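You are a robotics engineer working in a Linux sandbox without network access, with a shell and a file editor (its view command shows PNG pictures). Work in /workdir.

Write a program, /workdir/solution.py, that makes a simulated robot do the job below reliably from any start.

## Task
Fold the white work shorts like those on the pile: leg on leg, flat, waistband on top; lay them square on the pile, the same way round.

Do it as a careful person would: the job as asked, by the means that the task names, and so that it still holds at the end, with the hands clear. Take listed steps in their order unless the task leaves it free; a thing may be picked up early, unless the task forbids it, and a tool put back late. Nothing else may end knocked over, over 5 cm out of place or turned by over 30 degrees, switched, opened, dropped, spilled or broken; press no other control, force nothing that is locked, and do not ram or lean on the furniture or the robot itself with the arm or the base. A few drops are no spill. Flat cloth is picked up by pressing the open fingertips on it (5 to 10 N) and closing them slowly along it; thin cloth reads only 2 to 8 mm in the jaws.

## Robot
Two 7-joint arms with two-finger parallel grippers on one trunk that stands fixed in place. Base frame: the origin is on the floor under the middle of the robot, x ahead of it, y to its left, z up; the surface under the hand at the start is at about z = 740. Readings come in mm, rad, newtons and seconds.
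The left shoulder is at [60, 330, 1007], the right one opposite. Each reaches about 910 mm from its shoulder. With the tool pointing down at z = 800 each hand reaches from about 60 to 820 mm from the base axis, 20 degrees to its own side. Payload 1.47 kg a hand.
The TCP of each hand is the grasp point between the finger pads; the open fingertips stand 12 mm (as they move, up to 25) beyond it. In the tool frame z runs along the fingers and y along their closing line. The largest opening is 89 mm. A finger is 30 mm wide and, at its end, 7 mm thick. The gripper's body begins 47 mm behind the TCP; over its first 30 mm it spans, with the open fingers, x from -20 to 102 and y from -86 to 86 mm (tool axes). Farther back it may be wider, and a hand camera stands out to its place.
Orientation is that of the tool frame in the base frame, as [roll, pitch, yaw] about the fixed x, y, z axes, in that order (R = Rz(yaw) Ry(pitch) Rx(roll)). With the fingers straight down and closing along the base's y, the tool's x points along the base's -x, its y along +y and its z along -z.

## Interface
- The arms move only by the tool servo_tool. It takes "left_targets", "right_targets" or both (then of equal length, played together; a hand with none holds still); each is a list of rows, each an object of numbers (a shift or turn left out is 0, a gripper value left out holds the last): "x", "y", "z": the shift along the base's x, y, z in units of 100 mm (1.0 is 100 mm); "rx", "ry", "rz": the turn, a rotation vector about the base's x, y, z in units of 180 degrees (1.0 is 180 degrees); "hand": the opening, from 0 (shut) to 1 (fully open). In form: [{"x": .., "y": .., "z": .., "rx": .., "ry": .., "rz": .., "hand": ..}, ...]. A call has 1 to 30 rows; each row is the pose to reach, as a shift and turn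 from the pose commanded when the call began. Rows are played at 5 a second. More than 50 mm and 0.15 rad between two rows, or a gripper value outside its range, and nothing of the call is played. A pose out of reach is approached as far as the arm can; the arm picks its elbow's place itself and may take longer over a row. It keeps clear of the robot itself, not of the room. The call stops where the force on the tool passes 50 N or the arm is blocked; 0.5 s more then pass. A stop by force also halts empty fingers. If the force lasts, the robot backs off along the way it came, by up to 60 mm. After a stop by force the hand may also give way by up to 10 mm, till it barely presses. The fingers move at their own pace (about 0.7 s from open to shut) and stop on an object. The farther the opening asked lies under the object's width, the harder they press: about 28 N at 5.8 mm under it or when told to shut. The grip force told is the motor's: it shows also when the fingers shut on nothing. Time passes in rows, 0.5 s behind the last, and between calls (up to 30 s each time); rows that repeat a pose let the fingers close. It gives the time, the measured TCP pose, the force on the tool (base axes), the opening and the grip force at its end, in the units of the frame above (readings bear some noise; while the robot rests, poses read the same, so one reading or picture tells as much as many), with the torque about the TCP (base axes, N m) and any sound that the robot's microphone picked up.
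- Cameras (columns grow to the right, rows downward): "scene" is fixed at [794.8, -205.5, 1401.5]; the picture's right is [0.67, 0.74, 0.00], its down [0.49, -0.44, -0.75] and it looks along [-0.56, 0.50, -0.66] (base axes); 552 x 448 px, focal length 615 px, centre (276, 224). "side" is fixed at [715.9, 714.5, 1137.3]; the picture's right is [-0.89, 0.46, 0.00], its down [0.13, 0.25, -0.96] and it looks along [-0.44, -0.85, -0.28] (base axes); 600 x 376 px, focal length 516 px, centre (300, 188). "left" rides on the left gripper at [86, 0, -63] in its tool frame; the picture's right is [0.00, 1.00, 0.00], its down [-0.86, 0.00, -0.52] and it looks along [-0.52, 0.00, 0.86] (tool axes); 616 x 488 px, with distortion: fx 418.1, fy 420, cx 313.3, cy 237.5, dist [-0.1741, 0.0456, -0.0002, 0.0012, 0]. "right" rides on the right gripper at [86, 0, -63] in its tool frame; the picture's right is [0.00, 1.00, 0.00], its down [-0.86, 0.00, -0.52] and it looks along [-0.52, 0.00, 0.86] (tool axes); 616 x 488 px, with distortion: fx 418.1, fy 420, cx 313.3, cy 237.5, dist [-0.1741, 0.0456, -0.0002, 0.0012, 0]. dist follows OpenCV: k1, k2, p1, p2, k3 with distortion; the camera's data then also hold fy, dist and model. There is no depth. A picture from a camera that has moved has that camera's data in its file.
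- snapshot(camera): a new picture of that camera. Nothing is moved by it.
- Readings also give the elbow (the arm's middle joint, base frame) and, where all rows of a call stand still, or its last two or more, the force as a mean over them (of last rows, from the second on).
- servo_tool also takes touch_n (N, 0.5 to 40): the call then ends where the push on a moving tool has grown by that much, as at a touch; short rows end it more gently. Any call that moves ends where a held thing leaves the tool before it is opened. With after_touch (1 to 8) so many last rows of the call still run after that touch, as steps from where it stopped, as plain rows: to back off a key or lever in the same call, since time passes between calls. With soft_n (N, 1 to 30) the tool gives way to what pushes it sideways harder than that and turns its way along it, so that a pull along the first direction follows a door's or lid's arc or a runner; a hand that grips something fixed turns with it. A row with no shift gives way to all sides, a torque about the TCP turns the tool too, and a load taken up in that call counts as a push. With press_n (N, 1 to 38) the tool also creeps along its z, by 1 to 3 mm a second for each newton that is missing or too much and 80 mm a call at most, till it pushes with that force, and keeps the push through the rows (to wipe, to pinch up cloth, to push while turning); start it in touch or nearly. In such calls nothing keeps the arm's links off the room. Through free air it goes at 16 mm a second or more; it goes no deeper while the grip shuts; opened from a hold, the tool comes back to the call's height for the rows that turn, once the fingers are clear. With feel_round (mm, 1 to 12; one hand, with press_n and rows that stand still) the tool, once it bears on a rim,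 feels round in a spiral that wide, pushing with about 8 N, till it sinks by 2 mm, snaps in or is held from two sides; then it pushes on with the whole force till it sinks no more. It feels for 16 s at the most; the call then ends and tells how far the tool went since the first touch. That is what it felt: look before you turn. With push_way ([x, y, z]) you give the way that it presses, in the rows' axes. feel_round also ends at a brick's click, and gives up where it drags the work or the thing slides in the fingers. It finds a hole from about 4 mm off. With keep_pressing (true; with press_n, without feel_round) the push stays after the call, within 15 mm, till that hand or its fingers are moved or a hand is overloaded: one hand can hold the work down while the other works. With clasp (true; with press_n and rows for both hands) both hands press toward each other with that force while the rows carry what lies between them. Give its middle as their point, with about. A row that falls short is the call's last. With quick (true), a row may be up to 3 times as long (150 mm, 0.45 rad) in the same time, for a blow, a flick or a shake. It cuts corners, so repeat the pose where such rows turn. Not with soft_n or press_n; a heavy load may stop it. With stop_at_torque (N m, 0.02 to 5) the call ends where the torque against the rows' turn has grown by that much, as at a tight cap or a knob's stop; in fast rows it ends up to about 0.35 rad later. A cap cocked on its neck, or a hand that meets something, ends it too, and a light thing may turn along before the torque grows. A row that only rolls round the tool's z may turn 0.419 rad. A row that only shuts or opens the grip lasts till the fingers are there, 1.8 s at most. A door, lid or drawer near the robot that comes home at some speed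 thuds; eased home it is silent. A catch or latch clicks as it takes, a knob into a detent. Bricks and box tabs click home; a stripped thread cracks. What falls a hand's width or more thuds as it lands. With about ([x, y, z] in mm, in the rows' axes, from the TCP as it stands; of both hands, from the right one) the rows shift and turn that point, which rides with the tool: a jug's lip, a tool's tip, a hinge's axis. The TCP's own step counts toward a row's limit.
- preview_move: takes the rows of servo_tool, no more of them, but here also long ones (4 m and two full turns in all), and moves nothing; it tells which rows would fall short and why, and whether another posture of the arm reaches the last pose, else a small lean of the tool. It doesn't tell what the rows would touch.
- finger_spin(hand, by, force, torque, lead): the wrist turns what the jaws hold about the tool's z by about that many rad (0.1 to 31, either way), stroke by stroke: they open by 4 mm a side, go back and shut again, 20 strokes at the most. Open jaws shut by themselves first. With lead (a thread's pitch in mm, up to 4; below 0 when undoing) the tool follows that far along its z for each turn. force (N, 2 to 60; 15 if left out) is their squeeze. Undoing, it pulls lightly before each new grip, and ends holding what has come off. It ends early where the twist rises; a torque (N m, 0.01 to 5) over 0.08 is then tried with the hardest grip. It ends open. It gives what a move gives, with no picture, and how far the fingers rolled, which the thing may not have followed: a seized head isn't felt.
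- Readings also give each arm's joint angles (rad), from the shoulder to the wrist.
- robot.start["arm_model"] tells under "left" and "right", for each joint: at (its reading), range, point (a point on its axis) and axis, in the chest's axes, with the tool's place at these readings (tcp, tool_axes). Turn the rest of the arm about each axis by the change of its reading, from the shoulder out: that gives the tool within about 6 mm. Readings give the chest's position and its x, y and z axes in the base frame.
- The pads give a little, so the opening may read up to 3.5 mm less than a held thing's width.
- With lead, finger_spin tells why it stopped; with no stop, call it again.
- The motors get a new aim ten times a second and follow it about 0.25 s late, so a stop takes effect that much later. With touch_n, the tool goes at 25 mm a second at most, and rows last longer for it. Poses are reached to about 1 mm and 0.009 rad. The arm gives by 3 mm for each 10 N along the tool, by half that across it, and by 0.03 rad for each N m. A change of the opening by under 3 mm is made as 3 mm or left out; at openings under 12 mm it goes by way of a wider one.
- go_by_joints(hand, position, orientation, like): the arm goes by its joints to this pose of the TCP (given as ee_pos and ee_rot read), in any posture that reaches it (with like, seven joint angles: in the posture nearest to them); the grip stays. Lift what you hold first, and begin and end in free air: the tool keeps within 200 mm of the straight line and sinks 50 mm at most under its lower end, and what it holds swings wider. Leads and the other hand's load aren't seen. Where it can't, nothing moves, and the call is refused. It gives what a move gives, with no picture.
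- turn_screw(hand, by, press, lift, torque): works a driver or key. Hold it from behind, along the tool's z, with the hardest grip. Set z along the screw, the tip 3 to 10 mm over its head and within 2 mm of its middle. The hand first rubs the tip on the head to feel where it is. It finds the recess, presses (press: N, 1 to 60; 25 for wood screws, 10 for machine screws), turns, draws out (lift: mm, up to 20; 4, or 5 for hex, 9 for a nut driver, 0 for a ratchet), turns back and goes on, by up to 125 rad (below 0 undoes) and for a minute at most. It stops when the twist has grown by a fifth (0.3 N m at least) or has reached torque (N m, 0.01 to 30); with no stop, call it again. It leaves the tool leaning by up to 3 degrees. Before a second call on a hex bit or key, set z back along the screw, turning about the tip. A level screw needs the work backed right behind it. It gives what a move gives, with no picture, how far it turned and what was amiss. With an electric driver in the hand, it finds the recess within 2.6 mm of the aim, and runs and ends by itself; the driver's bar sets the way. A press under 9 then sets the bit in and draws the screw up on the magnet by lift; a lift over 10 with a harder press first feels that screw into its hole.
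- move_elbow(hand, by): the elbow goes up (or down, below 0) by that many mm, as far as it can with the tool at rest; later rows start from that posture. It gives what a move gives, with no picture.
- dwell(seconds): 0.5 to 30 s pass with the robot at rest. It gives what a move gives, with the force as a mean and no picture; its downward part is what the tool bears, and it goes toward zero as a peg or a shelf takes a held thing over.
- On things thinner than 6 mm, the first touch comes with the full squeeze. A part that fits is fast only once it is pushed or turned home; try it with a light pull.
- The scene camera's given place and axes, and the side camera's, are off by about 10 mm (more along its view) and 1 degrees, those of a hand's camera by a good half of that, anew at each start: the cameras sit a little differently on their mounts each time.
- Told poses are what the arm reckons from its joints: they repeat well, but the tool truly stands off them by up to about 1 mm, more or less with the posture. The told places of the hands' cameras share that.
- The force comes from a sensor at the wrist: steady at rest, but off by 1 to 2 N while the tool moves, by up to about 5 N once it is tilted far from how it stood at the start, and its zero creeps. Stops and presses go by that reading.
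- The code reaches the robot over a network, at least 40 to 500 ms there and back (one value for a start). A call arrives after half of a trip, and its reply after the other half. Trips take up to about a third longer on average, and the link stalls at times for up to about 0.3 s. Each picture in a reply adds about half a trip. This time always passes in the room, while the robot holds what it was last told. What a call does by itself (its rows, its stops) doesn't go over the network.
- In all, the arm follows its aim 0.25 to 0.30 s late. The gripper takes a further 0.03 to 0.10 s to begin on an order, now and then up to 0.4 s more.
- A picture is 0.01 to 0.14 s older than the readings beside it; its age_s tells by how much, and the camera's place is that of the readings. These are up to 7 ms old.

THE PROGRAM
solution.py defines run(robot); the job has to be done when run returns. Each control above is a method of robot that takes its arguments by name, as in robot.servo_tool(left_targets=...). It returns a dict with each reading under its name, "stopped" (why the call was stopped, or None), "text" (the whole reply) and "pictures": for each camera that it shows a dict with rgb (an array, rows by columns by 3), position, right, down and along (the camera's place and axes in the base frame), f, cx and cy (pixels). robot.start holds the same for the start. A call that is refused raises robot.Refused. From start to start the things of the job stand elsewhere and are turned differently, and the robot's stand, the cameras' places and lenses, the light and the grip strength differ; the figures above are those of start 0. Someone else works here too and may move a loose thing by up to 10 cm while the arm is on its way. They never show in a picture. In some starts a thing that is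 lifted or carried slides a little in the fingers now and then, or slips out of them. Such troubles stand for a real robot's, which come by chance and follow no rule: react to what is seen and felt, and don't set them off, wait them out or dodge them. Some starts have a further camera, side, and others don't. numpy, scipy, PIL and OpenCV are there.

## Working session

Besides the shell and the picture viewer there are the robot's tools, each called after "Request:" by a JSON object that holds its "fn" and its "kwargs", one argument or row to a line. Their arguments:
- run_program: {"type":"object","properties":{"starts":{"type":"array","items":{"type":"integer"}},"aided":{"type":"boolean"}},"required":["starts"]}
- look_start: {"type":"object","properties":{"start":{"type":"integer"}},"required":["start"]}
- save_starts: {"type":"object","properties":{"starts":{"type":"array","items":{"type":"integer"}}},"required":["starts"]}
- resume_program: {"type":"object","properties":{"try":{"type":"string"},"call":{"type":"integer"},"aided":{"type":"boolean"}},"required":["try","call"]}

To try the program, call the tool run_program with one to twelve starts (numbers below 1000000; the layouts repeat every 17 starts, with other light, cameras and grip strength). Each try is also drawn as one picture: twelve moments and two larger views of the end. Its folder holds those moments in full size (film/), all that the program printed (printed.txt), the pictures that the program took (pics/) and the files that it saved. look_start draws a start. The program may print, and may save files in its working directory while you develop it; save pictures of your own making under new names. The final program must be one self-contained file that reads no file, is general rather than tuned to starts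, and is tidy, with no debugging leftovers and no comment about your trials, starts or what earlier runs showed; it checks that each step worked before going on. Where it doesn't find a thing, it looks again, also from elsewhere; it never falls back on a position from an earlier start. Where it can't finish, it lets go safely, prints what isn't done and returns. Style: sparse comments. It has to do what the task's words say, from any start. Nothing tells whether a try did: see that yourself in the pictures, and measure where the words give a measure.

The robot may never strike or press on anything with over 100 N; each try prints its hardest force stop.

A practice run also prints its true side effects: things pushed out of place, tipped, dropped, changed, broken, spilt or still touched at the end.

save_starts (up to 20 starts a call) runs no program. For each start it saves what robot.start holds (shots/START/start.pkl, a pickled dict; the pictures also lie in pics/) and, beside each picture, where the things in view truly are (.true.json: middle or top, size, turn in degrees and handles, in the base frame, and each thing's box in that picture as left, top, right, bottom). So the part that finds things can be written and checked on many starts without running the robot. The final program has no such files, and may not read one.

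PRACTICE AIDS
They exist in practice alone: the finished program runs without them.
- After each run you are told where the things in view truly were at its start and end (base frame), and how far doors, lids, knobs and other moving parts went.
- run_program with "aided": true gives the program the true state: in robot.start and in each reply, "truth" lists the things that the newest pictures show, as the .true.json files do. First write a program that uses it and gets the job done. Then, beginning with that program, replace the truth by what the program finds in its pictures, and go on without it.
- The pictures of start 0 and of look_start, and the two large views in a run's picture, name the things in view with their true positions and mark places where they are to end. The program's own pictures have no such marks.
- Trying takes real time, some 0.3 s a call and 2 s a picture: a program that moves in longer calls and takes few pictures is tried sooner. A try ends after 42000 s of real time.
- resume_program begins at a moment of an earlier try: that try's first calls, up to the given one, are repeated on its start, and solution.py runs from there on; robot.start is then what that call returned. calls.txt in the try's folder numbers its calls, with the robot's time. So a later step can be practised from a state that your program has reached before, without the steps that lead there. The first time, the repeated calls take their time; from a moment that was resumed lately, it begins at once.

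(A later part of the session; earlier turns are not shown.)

```bash
cd /workdir; ls; python3 sq.py 014 | sed 's/{[^}]*}/{!}/g' | fold -w 230 | head -120
```

```text
b3.py
cal.py
cp.py
devtail.py
dry.py
dry2.py
dry3.py
ed13.py
ed14.py
el.py
el2.py
endview.py
ev.py
fin.py
fl.py
fp.py
frame.py
hf.py
hz.py
kin.py
ld.py
lib.py
log.txt
main.py
main_009.py
main_010.py
main_011.py
main_012.py
main_013.py
main_014.py
mk.sh
mont.py
off.py
pics
q1.py
q2.py
q3.py
q4.py
runs
rw.py
sc.py
shots
show.py
so.py
so2.py
so3.py
solution.py
sq.py
stage.py
start0
t1.py
t2.py
tc.py
tc2.py
tc3.pkl
tc3.py
tc4.py
tc5.pkl
tc5.py
tc6.pkl
tc6.py
tc7.py
tc8.py
tools.py
vis.py
0 (0) INJECTED tip:W2:9 throw_down open_out [62s take_waist no corner of the waistband was found] tip:h1:101 tip:h0:93 open_out [110s retake_waist the waistband did not come free] retake_waist flat7/52 [196s measure_flat a corner 
of the shorts is not where it was laid] retake_waist flat76/68 flat-10/69 smooth_leg [298s measure_flat a corner of the shorts is not where it was laid] tip:h1:5 tip:W3:12 open_out [349s retake_waist the waistband did not come fre
e] tip:h1:10 tip:h0:7 open_out [402s retake_waist the waistband did not come free] retake_waist flat7/55 [487s measure_flat a corner of the shorts is not where it was laid] retake_waist flat144/56 flat-14/56 smooth_leg [596s measu
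re_flat a corner of the shorts is not where it was laid] tip:h1:10 tip:W3:18 open_out [645s retake_waist the waistband did not come free] tip:h1:1 tip:h0:6 open_out [699s retake_waist the waistband did not come free] retake_waist 
flat27/28 flat1/28 smooth_leg flat123/30 smooth_leg flat145/118 untuck TIMEOUT
3 (3) INJECTED tip:W3:104 throw_down open_out [87s take_waist no corner of the waistband was found] tip:h0:112 tip:h1:4 open_out [156s retake_waist the waistband did not come free] retake_waist flat-1/198 {!} flat-1/-8 smooth_leg 
measure_half lay_on_pile over[12, 8, 3, -2]
5 (5) INJECTED tip:W2:9 throw_down open_out [76s take_waist no corner of the waistband was found] tip:W2:18 tip:h0:22 open_out [127s retake_waist the waistband did not come free] retake_waist flat5/-3 measure_half lay_on_pile over
[2, 11, 6, -3]
7 (7) F:W3:13 T1:W3:9(1.57) . T2:W2:12 INJECTED [97s lay_flat the cloth slipped out of the fingers] throw_down tip:W3:12 tip:h1:62 open_out [167s retake_waist the waistband did not come free] tip:h0:15 tip:h1:9 open_out [224s reta
ke_waist the waistband did not come free] retake_waist flat-10/37 flat-5/7 smooth_leg measure_half shove lay_on_pile over[4, 2, 4, 9] shove
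8 (8) INJECTED tip:W2:6 throw_down open_out [69s take_waist no corner of the waistband was found] tip:h1:115 tip:h0:92 open_out [124s retake_waist the waistband did not come free] retake_waist flat82/2 flat-13/3 smooth_leg measure
_half shove lay_on_pile over[6, 0, 2, 5] shove
10 (10) F:W3:11 T1:W3:5(1.58) . . T2:W2:3 {!} flat10/2 flat8/-7 smooth_leg measure_half lay_on_pile over[4, 10, 3, -1]
13 (13) INJECTED tip:W3:107 throw_down open_out [70s take_waist no corner of the waistband was found] tip:h0:61 tip:h1:6 open_out [125s retake_waist the waistband did not come free] tip:W3:165 tip:h1:1 open_out [191s retake_waist 
the waistband did not come free] tip:h0:22 tip:h1:4 open_out [253s retake_waist the waistband did not come free] retake_waist flat9/18 {!} measure_half lay_on_pile over[4, 4, 5, 5]
29 (12) F:W3:13 T1:W3:9(1.56) . T2:W2:4 flat-2/12 flat-1/-5 smooth_leg measure_half lay_on_pile over[20, 10, 3, 0]
31 (14) F:W3:12 T1:W3:9(1.57) . . {!} . {!} . T2:W2:4 flat2/2 flat1/11 smooth_leg measure_half lay_on_pile over[6, 1, 5, -2]
36 (2) F:W3:11 T1:W3:7(1.57) . T2:W2:13 flat10/23 flat11/11 smooth_leg measure_half shove lay_on_pile over[5, 5, 11, -3] shove
38 (4) F:W3:14 T1:W3:6(1.57) . T2:W2:15 flat14/5 measure_half lay_on_pile over[7, 1, 7, -1]
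49 (15) F:W3:15 T1:W3:9(1.57) . T2:W2:4 flat5/-0 measure_half shove lay_on_pile over[6, 2, 6, -3] shove
```

```bash
cd /workdir; cat main.py | sed -n 1,480p
```

```text
"""Spreads the work shorts, folds them leg on leg and lays them, folded across, on the pile."""
from contextlib import suppress
from functools import cached_property
from types import SimpleNamespace

import cv2
import numpy as np
from scipy.ndimage import gaussian_filter1d, grey_closing, map_coordinates, maximum_filter1d
from scipy.optimize import least_squares, minimize
from scipy.spatial.transform import Rotation as Rot

HANDS = ('left', 'right')
SIDE = {'left': 1, 'right': -1}
SHOULDER = {h: np.array([60., 330. * SIDE[h]]) for h in HANDS}
TABLE, TABLE_DEPTH, PILE_TOP = 740., 640., 772.
TIP = 22.  # shut fingertips beyond the TCP
CAMERA = np.array([86., 0., -63.])
GRIPPER = np.array([[x, y, z] for x in (-20, 102) for y in (-86, 86) for z in (-47, -77)]
                   + [[x, y, -200] for x in (-65, 65) for y in (-65, 65)], float)
FINGERS_IN_VIEW = [np.array([[0, 300], [150, 300], [200, 345], [200, 488], [0, 488]]),
                   np.array([[616, 300], [470, 300], [420, 345], [420, 488], [616, 488]])]
# Outline of a folded pair, as (toward the waistband, toward the middle fold).
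FOLDED = np.array([[135, 154], [133, -36], [95, -36], [65, -54], [65, -130], [52, -130],
                   [52, -147], [-103, -134], [-132, -119], [-131, 154]], float)
FOLD_LENGTH = 254.
# The fingertips' way while laying (distance from where they end, height over the pile), and that end on the pile.
LAY = [(FOLD_LENGTH + 5, 290), (FOLD_LENGTH - 5, 245), (186, 191), (118, 132), (50, 67), (0, 20)]
LAY_END = np.array([-102., 134.])
ATTEMPTS, PATIENCE = 20, 750.  # no further attempt after so many seconds


class Trouble(Exception):
    """A step did not work."""


def norm(v):
    return np.linalg.norm(v, axis=-1)


def unit(v):
    return np.asarray(v, float) / max(norm(v), 1e-9)


def vec(a):
    return np.array([np.cos(a), np.sin(a)])


def ang(v):
    return np.arctan2(v[1], v[0])


def left_of(v):
    return np.array([-v[1], v[0]])


def wrap(a, period=2 * np.pi):
    return (a + period / 2) % period - period / 2


def axes(a):
    return np.array([vec(a), left_of(vec(a))])


# A pose is [x, y, z, yaw, lean x, lean y]; without lean the fingers point straight down.

def pose(xy, z, yaw, lean=(0, 0)):
    return np.array([xy[0], xy[1], z, yaw, lean[0], lean[1]], float)


def orient(p):
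    return Rot.from_rotvec([p[5], -p[4], 0]) * Rot.from_euler('xz', [np.pi, p[3]])


def bearing(h, xy):
    return ang(xy[:2] - SHOULDER[h])


def span(h, p):
    """Shoulder to wrist; the arm is straight at 650."""
    z = orient(p).apply([0, 0, 1])
    d = p[:3] - 247 * z - np.r_[SHOULDER[h], 1007]
    return np.hypot(d @ z, norm(d - (d @ z) * z) - 76)


def hold(h, xy, z, yaw, lean=(0, 0), limit=628):
    """The pose that has the fingertips here, leaning as much as the reach asks."""
    p, out = pose(xy, z, yaw, lean), vec(bearing(h, xy))
    while True:
        p[:3] = np.r_[xy, z] - TIP * orient(p).apply([0, 0, 1])
        if span(h, p) < limit or p[4:] @ out > 1.0 + .3 * min(1, (z - TABLE) / 300):
            break
        p[4:] += .03 * out
    p[2] = max(p[2], TABLE + 12 - orient(p).apply(GRIPPER)[:, 2].min())
    return p


def jaws(h, xy, along, yaw=None):
    """The pose for a pinch that closes along a line, with both fingertips down."""
    yaw = bearing(h, xy) if yaw is None else yaw
    p = pose(xy, TABLE + 28, yaw + wrap(ang(along) + np.pi / 2 - yaw, np.pi))
    out = vec(p[3]) * np.sign(vec(p[3]) @ vec(bearing(h, xy)))
    while span(h, p) > 635 and norm(p[4:]) < .75:
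        p[4:] += .03 * out
        p[:2] = xy - 25 * p[4:]
    return p


def eye(h, xy, height, yaw):
    """The pose that shows this point in the part of the picture that the fingers leave free."""
    out = vec(bearing(h, xy))
    for back in range(0, 500, 15):
        p = pose(xy, 0, yaw, .36 * vec(yaw) + np.arctan2(back, height) * out)
        p[:3] = np.r_[xy - back * out, TABLE + height] - orient(p).apply(CAMERA)
        if span(h, p) < 625:
            break
    return p


def parked(h):
    return pose([370, 425 * SIDE[h] - 25], 1150, 0, (.5, 0))


class View:
    """A picture from a hand's camera."""

    def __init__(self, data, mount=np.zeros(6)):
        self.data = data
        told = np.c_[data['right'], data['down'], data['along']]
        self.place = data['position'] + told @ mount[:3]
        self.axes = told @ Rot.from_rotvec(mount[3:] / 500).as_matrix()
        self.lens = np.array([[data['f'], 0, data['cx']], [0, data['fy'], data['cy']], [0, 0, 1]])

    def pixels(self, xy, z):
        q = (np.concatenate([xy, np.full_like(xy[..., :1], z)], -1) - self.place) @ self.axes
        x, y = np.moveaxis(q[..., :2] / np.maximum(q[..., 2:], 1), -1, 0)
        k1, k2, p1, p2, k3 = self.data['dist']
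        r = np.minimum(x * x + y * y, 4)
        g = 1 + r * (k1 + r * (k2 + r * k3))
        n = [x * g + 2 * p1 * x * y + p2 * (r + 2 * x * x), y * g + p1 * (r + 2 * y * y) + 2 * p2 * x * y]
        return np.stack(n, -1) * self.lens.diagonal()[:2] + self.lens[:2, 2]

    def points(self, uv, z):
        n = cv2.undistortPoints(np.asarray(uv, float).reshape(-1, 1, 2), self.lens, np.array(self.data['dist']))
        ray = np.c_[n[:, 0], np.ones(len(n))] @ self.axes.T
        return (self.place + ray * (z - self.place[2]) / np.minimum(ray[:, 2:], -.05))[:, :2]

    def sample(self, image, xy, z):
        uv = self.pixels(xy, z)
        return map_coordinates(image, [uv[..., 1], uv[..., 0]], order=1, output=float)

    def colours(self, blur):
        return np.log(cv2.GaussianBlur(self.data['rgb'].astype(np.float32), (0, 0), blur) + 4)

    def clear(self):
        mask = np.pad(np.ones(np.array(self.data['rgb'].shape[:2]) - 8, np.uint8), 4)
        return cv2.fillPoly(mask, FINGERS_IN_VIEW, 0)

    def cloth(self, edge):
        """Mask of what is white and lies on the brown table."""
        colours = self.colours(.9)
        tint, blue = colours[..., 0] - colours[..., 2], colours[..., 2]
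        x = self.points(np.indices(tint.shape)[::-1].transpose(1, 2, 0), TABLE)[:, 0].reshape(tint.shape)
        table = (x > edge + 6) & (x < edge + TABLE_DEPTH) & (self.clear() > 0)
        wood = table & (tint > .42)
        if wood.sum() < 500:
            return np.zeros(tint.shape, np.uint8)
        pale = table & (tint < np.median(tint[wood]) - .3) & (blue > np.median(blue[wood]) + .3)
        if pale.sum() < 500:
            return np.zeros(tint.shape, np.uint8)
        white = np.median(blue[pale])
        floor = np.where(table, min(np.median(blue[wood]) + .1, white - .9), white - .42)
        mask = (tint < .55 * np.median(tint[pale]) + .45 * np.median(tint[wood])) & (blue > floor)
        mask &= (x > edge - 45) & (x < edge + TABLE_DEPTH) & (cv2.dilate(self.clear(), disk(7)) > 0)
        return cv2.morphologyEx(mask.astype(np.uint8), cv2.MORPH_OPEN, disk(5))

    @cached_property
    def shade(self):
        return self.colours(.5)[..., 1]

    def stitching(self, start, band, down, length, slant):
        """Darkness of the waistband's stitch line, if an edge that runs along `band` is the waistband's."""
        strips = [start + grid(np.arange(8, 60, .5), np.arange(6, length)) @ [down, band + s * down]
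                  for s in np.arange(-slant, slant + .01, .05)]
        shades = gaussian_filter1d(self.sample(self.shade, np.array(strips), TABLE + 8), 2, axis=2)
        dips = grey_closing(shades, (1, 19, 1)) - shades
        dips = np.minimum(dips, .12) * (maximum_filter1d(dips, 21, axis=1) < .2)
        lines = np.percentile(gaussian_filter1d(dips, 4, axis=1), 35, axis=2)
        return (lines[:, 46:78].max(1) - np.median(lines, 1)).max()

    def specks(self, edge):
        """Pixel places of the table top's light specks."""
        colours = self.colours(.5)
        tint = cv2.medianBlur(np.clip((colours[..., 0] - colours[..., 2]) * 200, 0, 255).astype(np.uint8), 15)
        wood = cv2.erode((tint > 84).astype(np.uint8) & self.clear(), disk(9))
        light = colours[..., 1] + colours[..., 2]
        d = cv2.GaussianBlur(light, (0, 0), 1.1) - cv2.GaussianBlur(light, (0, 0), 4)
        v, u = np.nonzero((d == cv2.dilate(d, disk(7))) & (d > .2) & (wood > 0))
        v, u = (k[np.argsort(-d[v, u])[:200]] for k in (v, u))
        if not len(u):
            return np.zeros((1, 2))
        before, after = np.c_[d[v, u - 1], d[v - 1, u]], np.c_[d[v, u + 1], d[v + 1, u]]
        uv = np.c_[u, v] + (before - after) / (2 * (before + after - 2 * d[v, u, None]) - 1e-6)
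        return uv[self.points(uv, TABLE)[:, 0] > edge + 10]


def disk(n):
    return cv2.getStructuringElement(cv2.MORPH_ELLIPSE, (n, n))


def grid(xs, ys):
    return np.stack(np.meshgrid(xs, ys, indexing='ij'), -1).astype(float)


def table_edge(views):
    xs, steps = np.arange(100, 520, 2.), []
    for view in views:
        red = view.sample(view.colours(1)[..., 0], grid(xs, view.place[1] + np.arange(-120, 120, 4)), TABLE)
        steps.append(np.where(red[:-4] > 0, red[4:] - red[:-4], 0))
    return xs[2 + np.argmax(np.percentile(np.hstack(steps), 30, axis=1))]


def mount_error(pictures, edge):
    """Shift and turn of a camera on its mount that make the table's specks agree between pictures."""
    specks = [View(p).specks(edge) for p in pictures]

    def on_table(mount):
        return [View(p, mount).points(s, TABLE) for p, s in zip(pictures, specks)]

    def misfit(mount):
        seen = on_table(mount)
        miss = np.concatenate([seen[i][a] - seen[j][b] for i, j, a, b in pairs])
        return np.r_[(miss / np.sqrt(1 + norm(miss)[:, None] * 5 / radius)).ravel(), mount * .15]

    mount = np.zeros(6)
    for radius in (32, 8, 3):
        seen, pairs = on_table(mount), []
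        for i in range(len(seen)):
            for j in range(i):
                shift = seen[i][:, None] - seen[j]
                a, b = np.nonzero(norm(shift) < radius)
                like = np.c_[shift[a, b], seen[i][a] * .03]
                votes = (norm(like[:, None] - like) < 3.5).sum(1)
                agreed = votes >= max(4, .6 * votes.max(initial=0) * (radius > 10))
                pairs.append((i, j, a[agreed], b[agreed]))
        if sum(len(p[2]) for p in pairs) < 15:
            return np.zeros(6)
        mount = least_squares(misfit, mount).x
    return mount if np.abs(mount).max() < 35 else np.zeros(6)


def resample(polygon, step):
    closed = np.r_[polygon, polygon[:1]]
    run = np.r_[0, np.cumsum(norm(np.diff(closed, axis=0)))]
    return np.stack([np.interp(np.arange(0, run[-1], step), run, c) for c in closed.T], -1)


def find_pile(view, edge):
    """Place (x, y, turn) of the folded pairs' outline, and how well it fits, up to 1."""
    signed = cv2.GaussianBlur((view.cloth(edge) * 2. - 1) * view.clear(), (0, 0), 1.5)
    rim = resample(FOLDED, 8)
    inward = np.array([left_of(unit(d)) for d in np.roll(rim, 1, 0) - np.roll(rim, -1, 0)])

    def fit(place, depth):
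        inside, outside = (view.sample(signed, place[..., None, :2] + (rim + d * inward) @ turn, PILE_TOP)
                           for d in (depth, -depth) for turn in [axes(place.flat[2])])
        return (inside - outside).mean(-1) / 2

    spots = grid(np.arange(edge + 130, edge + 520, 14), view.place[1] + np.arange(-400, 400, 14)).reshape(-1, 2)
    spots = spots[view.sample(signed, spots, PILE_TOP) > .5]
    if not len(spots):
        return None, 0
    tries = np.array([np.c_[spots, np.full(len(spots), a)] for a in np.arange(-.8, .81, .1)])
    place = tries.reshape(-1, 3)[np.argmax([fit(t, 16) for t in tries])]
    for depth in (10, 4, 1):
        first = place + np.r_[[np.zeros(3)], np.diag([depth, depth, depth / 200])]
        place = minimize(lambda p: -fit(p, depth), place, method='Nelder-Mead', options={'initial_simplex': first}).x
    return place, fit(place, 10)


def waist_corners(view, outline, sure=False):
    """Square corners with the waistband's stitching, as (score, tip, along band, along seam); sure ones show a long run."""
    n = len(outline)
    ahead, behind = np.roll(outline, -14, 0) - outline, np.roll(outline, 14, 0) - outline
    bend = np.arctan2(ahead[:, 0] * behind[:, 1] - ahead[:, 1] * behind[:, 0], (ahead * behind).sum(1)) % (2 * np.pi)
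    free = view.sample(view.clear(), outline, TABLE + 8) > .99
    found = []
    for i in np.nonzero(bend < 2.2)[0]:
        if bend[i] > bend[np.arange(i - 12, i + 13) % n].min() or not free[np.arange(i - 25, i + 26) % n].all():
            continue
        a, b = (outline[(i + way * np.arange(40)) % n] for way in (1, -1))
        da, db = (unit(s[13:20].mean(0) - s[4:10].mean(0)) for s in (a, b))
        square = np.exp(-((np.arccos(da @ db) - 1.66) / .3) ** 2)
        if square < .05:
            continue
        tip = a[4:20].mean(0) + da * np.linalg.solve(np.c_[da, -db], b[4:20].mean(0) - a[4:20].mean(0))[0]
        sharp = 1 / (1 + (norm(outline - tip).min() / 2.6) ** 4)
        for seam, band, down in ((a, db, da), (b, da, db)):
            outward = (seam[38] - tip) @ unit(down * (down @ band) - band)
            straight = np.exp(-(max(outward - 2, 0) / 3) ** 2)
            if not sure or view.stitching(tip, band, down, 70, .3) > .02:
                stitched = np.tanh(40 * view.stitching(tip, band, down, 20, .3))
                found.append((stitched * square * sharp * straight, (tip + outline[i]) / 2, band, down))
    return sorted(found, key=lambda c: -c[0])


def waistband(view, outline):
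    """The corners of the waistband, if it is the far edge of this outline."""
    left, right = (np.argmax(outline @ (1, .8 * SIDE[h])) for h in HANDS)
    edge = np.roll(outline, -right, 0)[:(left - right) % len(outline) + 1]
    if not 290 < norm(edge[-1] - edge[0]) < len(edge) < 430:
        return None
    starts = np.linspace(12, len(edge) - 83, 5).astype(int)
    runs = [unit(edge[i + 70] - edge[i]) for i in starts]
    if np.median([view.stitching(edge[i], run, left_of(run), 70, .1) for i, run in zip(starts, runs)]) > .014:
        return {'left': edge[-1], 'right': edge[0]}


def extreme(outline, near, way, radius=50):
    close = outline[norm(outline - near) < radius]
    if not len(close):
        raise Trouble('a corner of the shorts is not where it was laid')
    return close[np.argmax(close @ way)]


class Arms:
    """Moves, pinches and pictures."""

    def __init__(self, robot):
        self.robot, self.state = robot, robot.start
        self.mount = {h: np.zeros(6) for h in HANDS}

    def at(self, h):
        place, turn = np.array(self.state[h + '_ee_pos']), Rot.from_euler('xyz', self.state[h + '_ee_rot'])
        z = turn.apply([0, 0, 1])
        lean = np.arccos(np.clip(-z[2], -1, 1)) * unit(z[:2])
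        yaw = ang((Rot.from_rotvec([-lean[1], lean[0], 0]) * turn).apply([1, 0, 0]))
        return np.r_[place, bearing(h, place) + wrap(yaw - bearing(h, place)), lean]

    def tip(self, h):
        p = self.at(h)
        return p[:3] + TIP * orient(p).apply([0, 0, 1])

    def holds(self, h):
        return 1.2 < self.state[h + '_width'] < 25

    def move(self, *goals, step=46, opening=None, **options):
        """Through these poses, each {hand: pose}; True if nothing stopped it."""
        now = {h: self.at(h) for goal in goals for h in goal}
        rows = []
        for goal in goals:
            shift = {h: goal.get(h, now[h]) - now[h] for h in now}
            turn = .36 if options.get('quick') else .115
            n = int(max(1 + max(norm(d[:3]) / step, norm(d[3:]) / turn) for d in shift.values()))
            rows += [{h: now[h] + shift[h] * (i + 1) / n for h in now} for i in range(n)]
            now = rows[-1]
        for first in range(0, len(rows), 30):
            targets = {}
            for h in now:
                start = self.at(h)
                steps = [np.r_[(r[h] - start)[:3] / 100, (orient(r[h]) * orient(start).inv()).as_rotvec() / np.pi]
                         for r in rows[first:first + 30]]
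                hand = {} if opening is None else {'hand': opening}
                targets[h + '_targets'] = [dict(zip(('x', 'y', 'z', 'rx', 'ry', 'rz'), s.tolist()), **hand) for s in steps]
            try:
                self.state = self.robot.servo_tool(**targets, **options)
            except self.robot.Refused:
                return False
            if self.state['stopped']:
                return False
        return True

    def carry(self, *goals, **options):
        for h in goals[-1]:
            self.tuck_elbow(h)
        done = all(self.holds(h) for h in goals[-1]) and self.move(*goals, **options)
        if not all(self.holds(h) for h in goals[-1]):
            raise Trouble('the cloth slipped out of the fingers')
        if not done or any(norm((self.at(h) - p)[:3]) > 25 for h, p in goals[-1].items()):
            raise Trouble('an arm did not get through')

    def tuck_elbow(self, h):
        outward = SIDE[h] * left_of(vec(bearing(h, self.at(h))))
        if (self.state[h + '_elbow'][:2] - SHOULDER[h]) @ outward > 80:
            with suppress(self.robot.Refused):
                self.state = self.robot.move_elbow(hand=h, by=200)

    def travel(self, goal, opening=1):
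        """With empty hands, one after the other; long ways go by the joints, which keeps the elbow up."""
        for h, p in goal.items():
            way, facing = p - self.at(h), bearing(h, p)
            if norm(way[:3]) > 100 or norm(way[3:]) > .3 or abs(self.state[h + '_joint angles'][2]) > .8:
                upright = [-SIDE[h] * facing, 0, 0, 1.9, 0, 1.3, SIDE[h] * wrap(p[3] - facing)]
                with suppress(self.robot.Refused):
                    self.state = self.robot.go_by_joints(hand=h, position=p[:3].tolist(), like=np.clip(upright, -3, 3).tolist(),
                                                         orientation=orient(p).as_euler('xyz').tolist())
                    if self.state['stopped']:
                        raise Trouble('an arm did not get through')
        self.move(goal, goal, goal, step=120, quick=True, opening=opening)

    def grip(self, hands, opening, **options):
        self.state = self.robot.servo_tool(**{h + '_targets': [{'hand': opening}] for h in hands}, **options)

    def pinch(self, goal, opening=.55, surface=TABLE):
        """Presses the open fingertips on the cloth and shuts them; True if each hand has cloth."""
        def at(z):
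            return {h: np.r_[p[:2], surface + z, p[3:]] for h, p in goal.items()}

        self.travel({h: hold(h, p[:2], surface + 130, p[3], p[4:]) for h, p in goal.items()}, opening)
        self.move(at(80), at(60), step=60, quick=True)
        if any(norm((self.at(h) - p)[:3]) > 12 for h, p in at(60).items()):
            raise Trouble('the cloth is out of reach')
        for h in goal:
            self.move({h: at(10)[h]}, step=5, touch_n=4)
        self.grip(goal, 0, press_n=7)
        return all(self.holds(h) for h in goal)

    def release(self, ways, opening=.45):
        """Opens these hands and draws each off, first a little along its way."""
        self.grip(ways, opening)
        now = {h: (self.tip(h), self.at(h)) for h in ways}
        self.move(*[{h: hold(h, t[:2] + np.multiply(ways[h], off), t[2] + up, p[3], p[4:], 645) for h, (t, p) in now.items()}
                    for off, up in ((22, 28), (28, 110))])

    def picture(self, h):
        return View(self.robot.snapshot(camera=h)['pictures'][h], self.mount[h])

    def look(self, h, xy, height, yaw=None, alone=True):
        goal = {k: parked(k) for k in HANDS if alone and k != h}
        goal[h] = eye(h, xy, height, bearing(h, xy) if yaw is None else yaw)
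        self.travel(goal)
        return self.picture(h)


class Job:
    def __init__(self, robot):
        self.arms = Arms(robot)
        self.edge = self.room = self.pile = self.home = self.shorts = None
        self.lifted, self.retakes = False, 0

    def survey(self):
        """Finds the table's edge, the pile, the shorts and the free room, and calibrates the cameras."""
        arms, pictures = self.arms, {h: [] for h in HANDS}

        def both(left, right):
            arms.travel({'left': eye('left', *left), 'right': eye('right', *right)})
            for h in HANDS:
                pictures[h].append(arms.picture(h).data)

        arms.travel({h: parked(h) for h in HANDS})
        both((np.array([500., 420]), 600, 0), (np.array([500., -180]), 600, 0))
        self.edge = table_edge([View(pictures[h][0]) for h in HANDS])
        middle = self.edge + 260
        both((np.array([middle, 480]), 420, -.9), (np.array([middle, -250]), 400, .9))
        both((np.array([middle, 330]), 480, .7), (np.array([middle, -450]), 500, -.4))
        arms.mount = {h: mount_error(pictures[h], self.edge) for h in HANDS}
        views = [View(p, arms.mount[h]) for h in HANDS for p in pictures[h]]
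        self.edge = table_edge(views[::3])
        self.pile = max((find_pile(v, self.edge) for v in views[::3]), key=lambda f: f[1])[0]
        self.locate_pile()
        if not self.locate_shorts(views[::3]):
            raise Trouble('the shorts were not found')
        things = [o for o in self.outlines(views[3::2], 100)
                  if o[:, 1].mean() < self.shorts[1] - 230 and self.edge < o[:, 0].mean() < self.edge + 540]
        self.room = max([o[:, 1].max() + 30 for o in things] + [-620])

    def locate_pile(self):
        spots = [] if self.pile is None else [self.pile]
        for spot in spots + [np.array([self.edge + 280, y, 0]) for y in (600, 300, 0)]:
            place, fit = find_pile(self.arms.look('left', spot[:2], 520, spot[2]), self.edge)
            if fit > .5 and norm(place[:2] - spot[:2]) > 40:
                place, fit = find_pile(self.arms.look('left', place[:2], 520, place[2]), self.edge)
            if fit > .8:
                self.pile = place
                return
        raise Trouble('the pile was not found')

    def locate_shorts(self, views=()):
        """True if the shorts lie on the table."""
        def largest(views):
            seen = [(cv2.contourArea(o.astype(np.float32)), o.mean(0)) for o in self.outlines(views)]
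```

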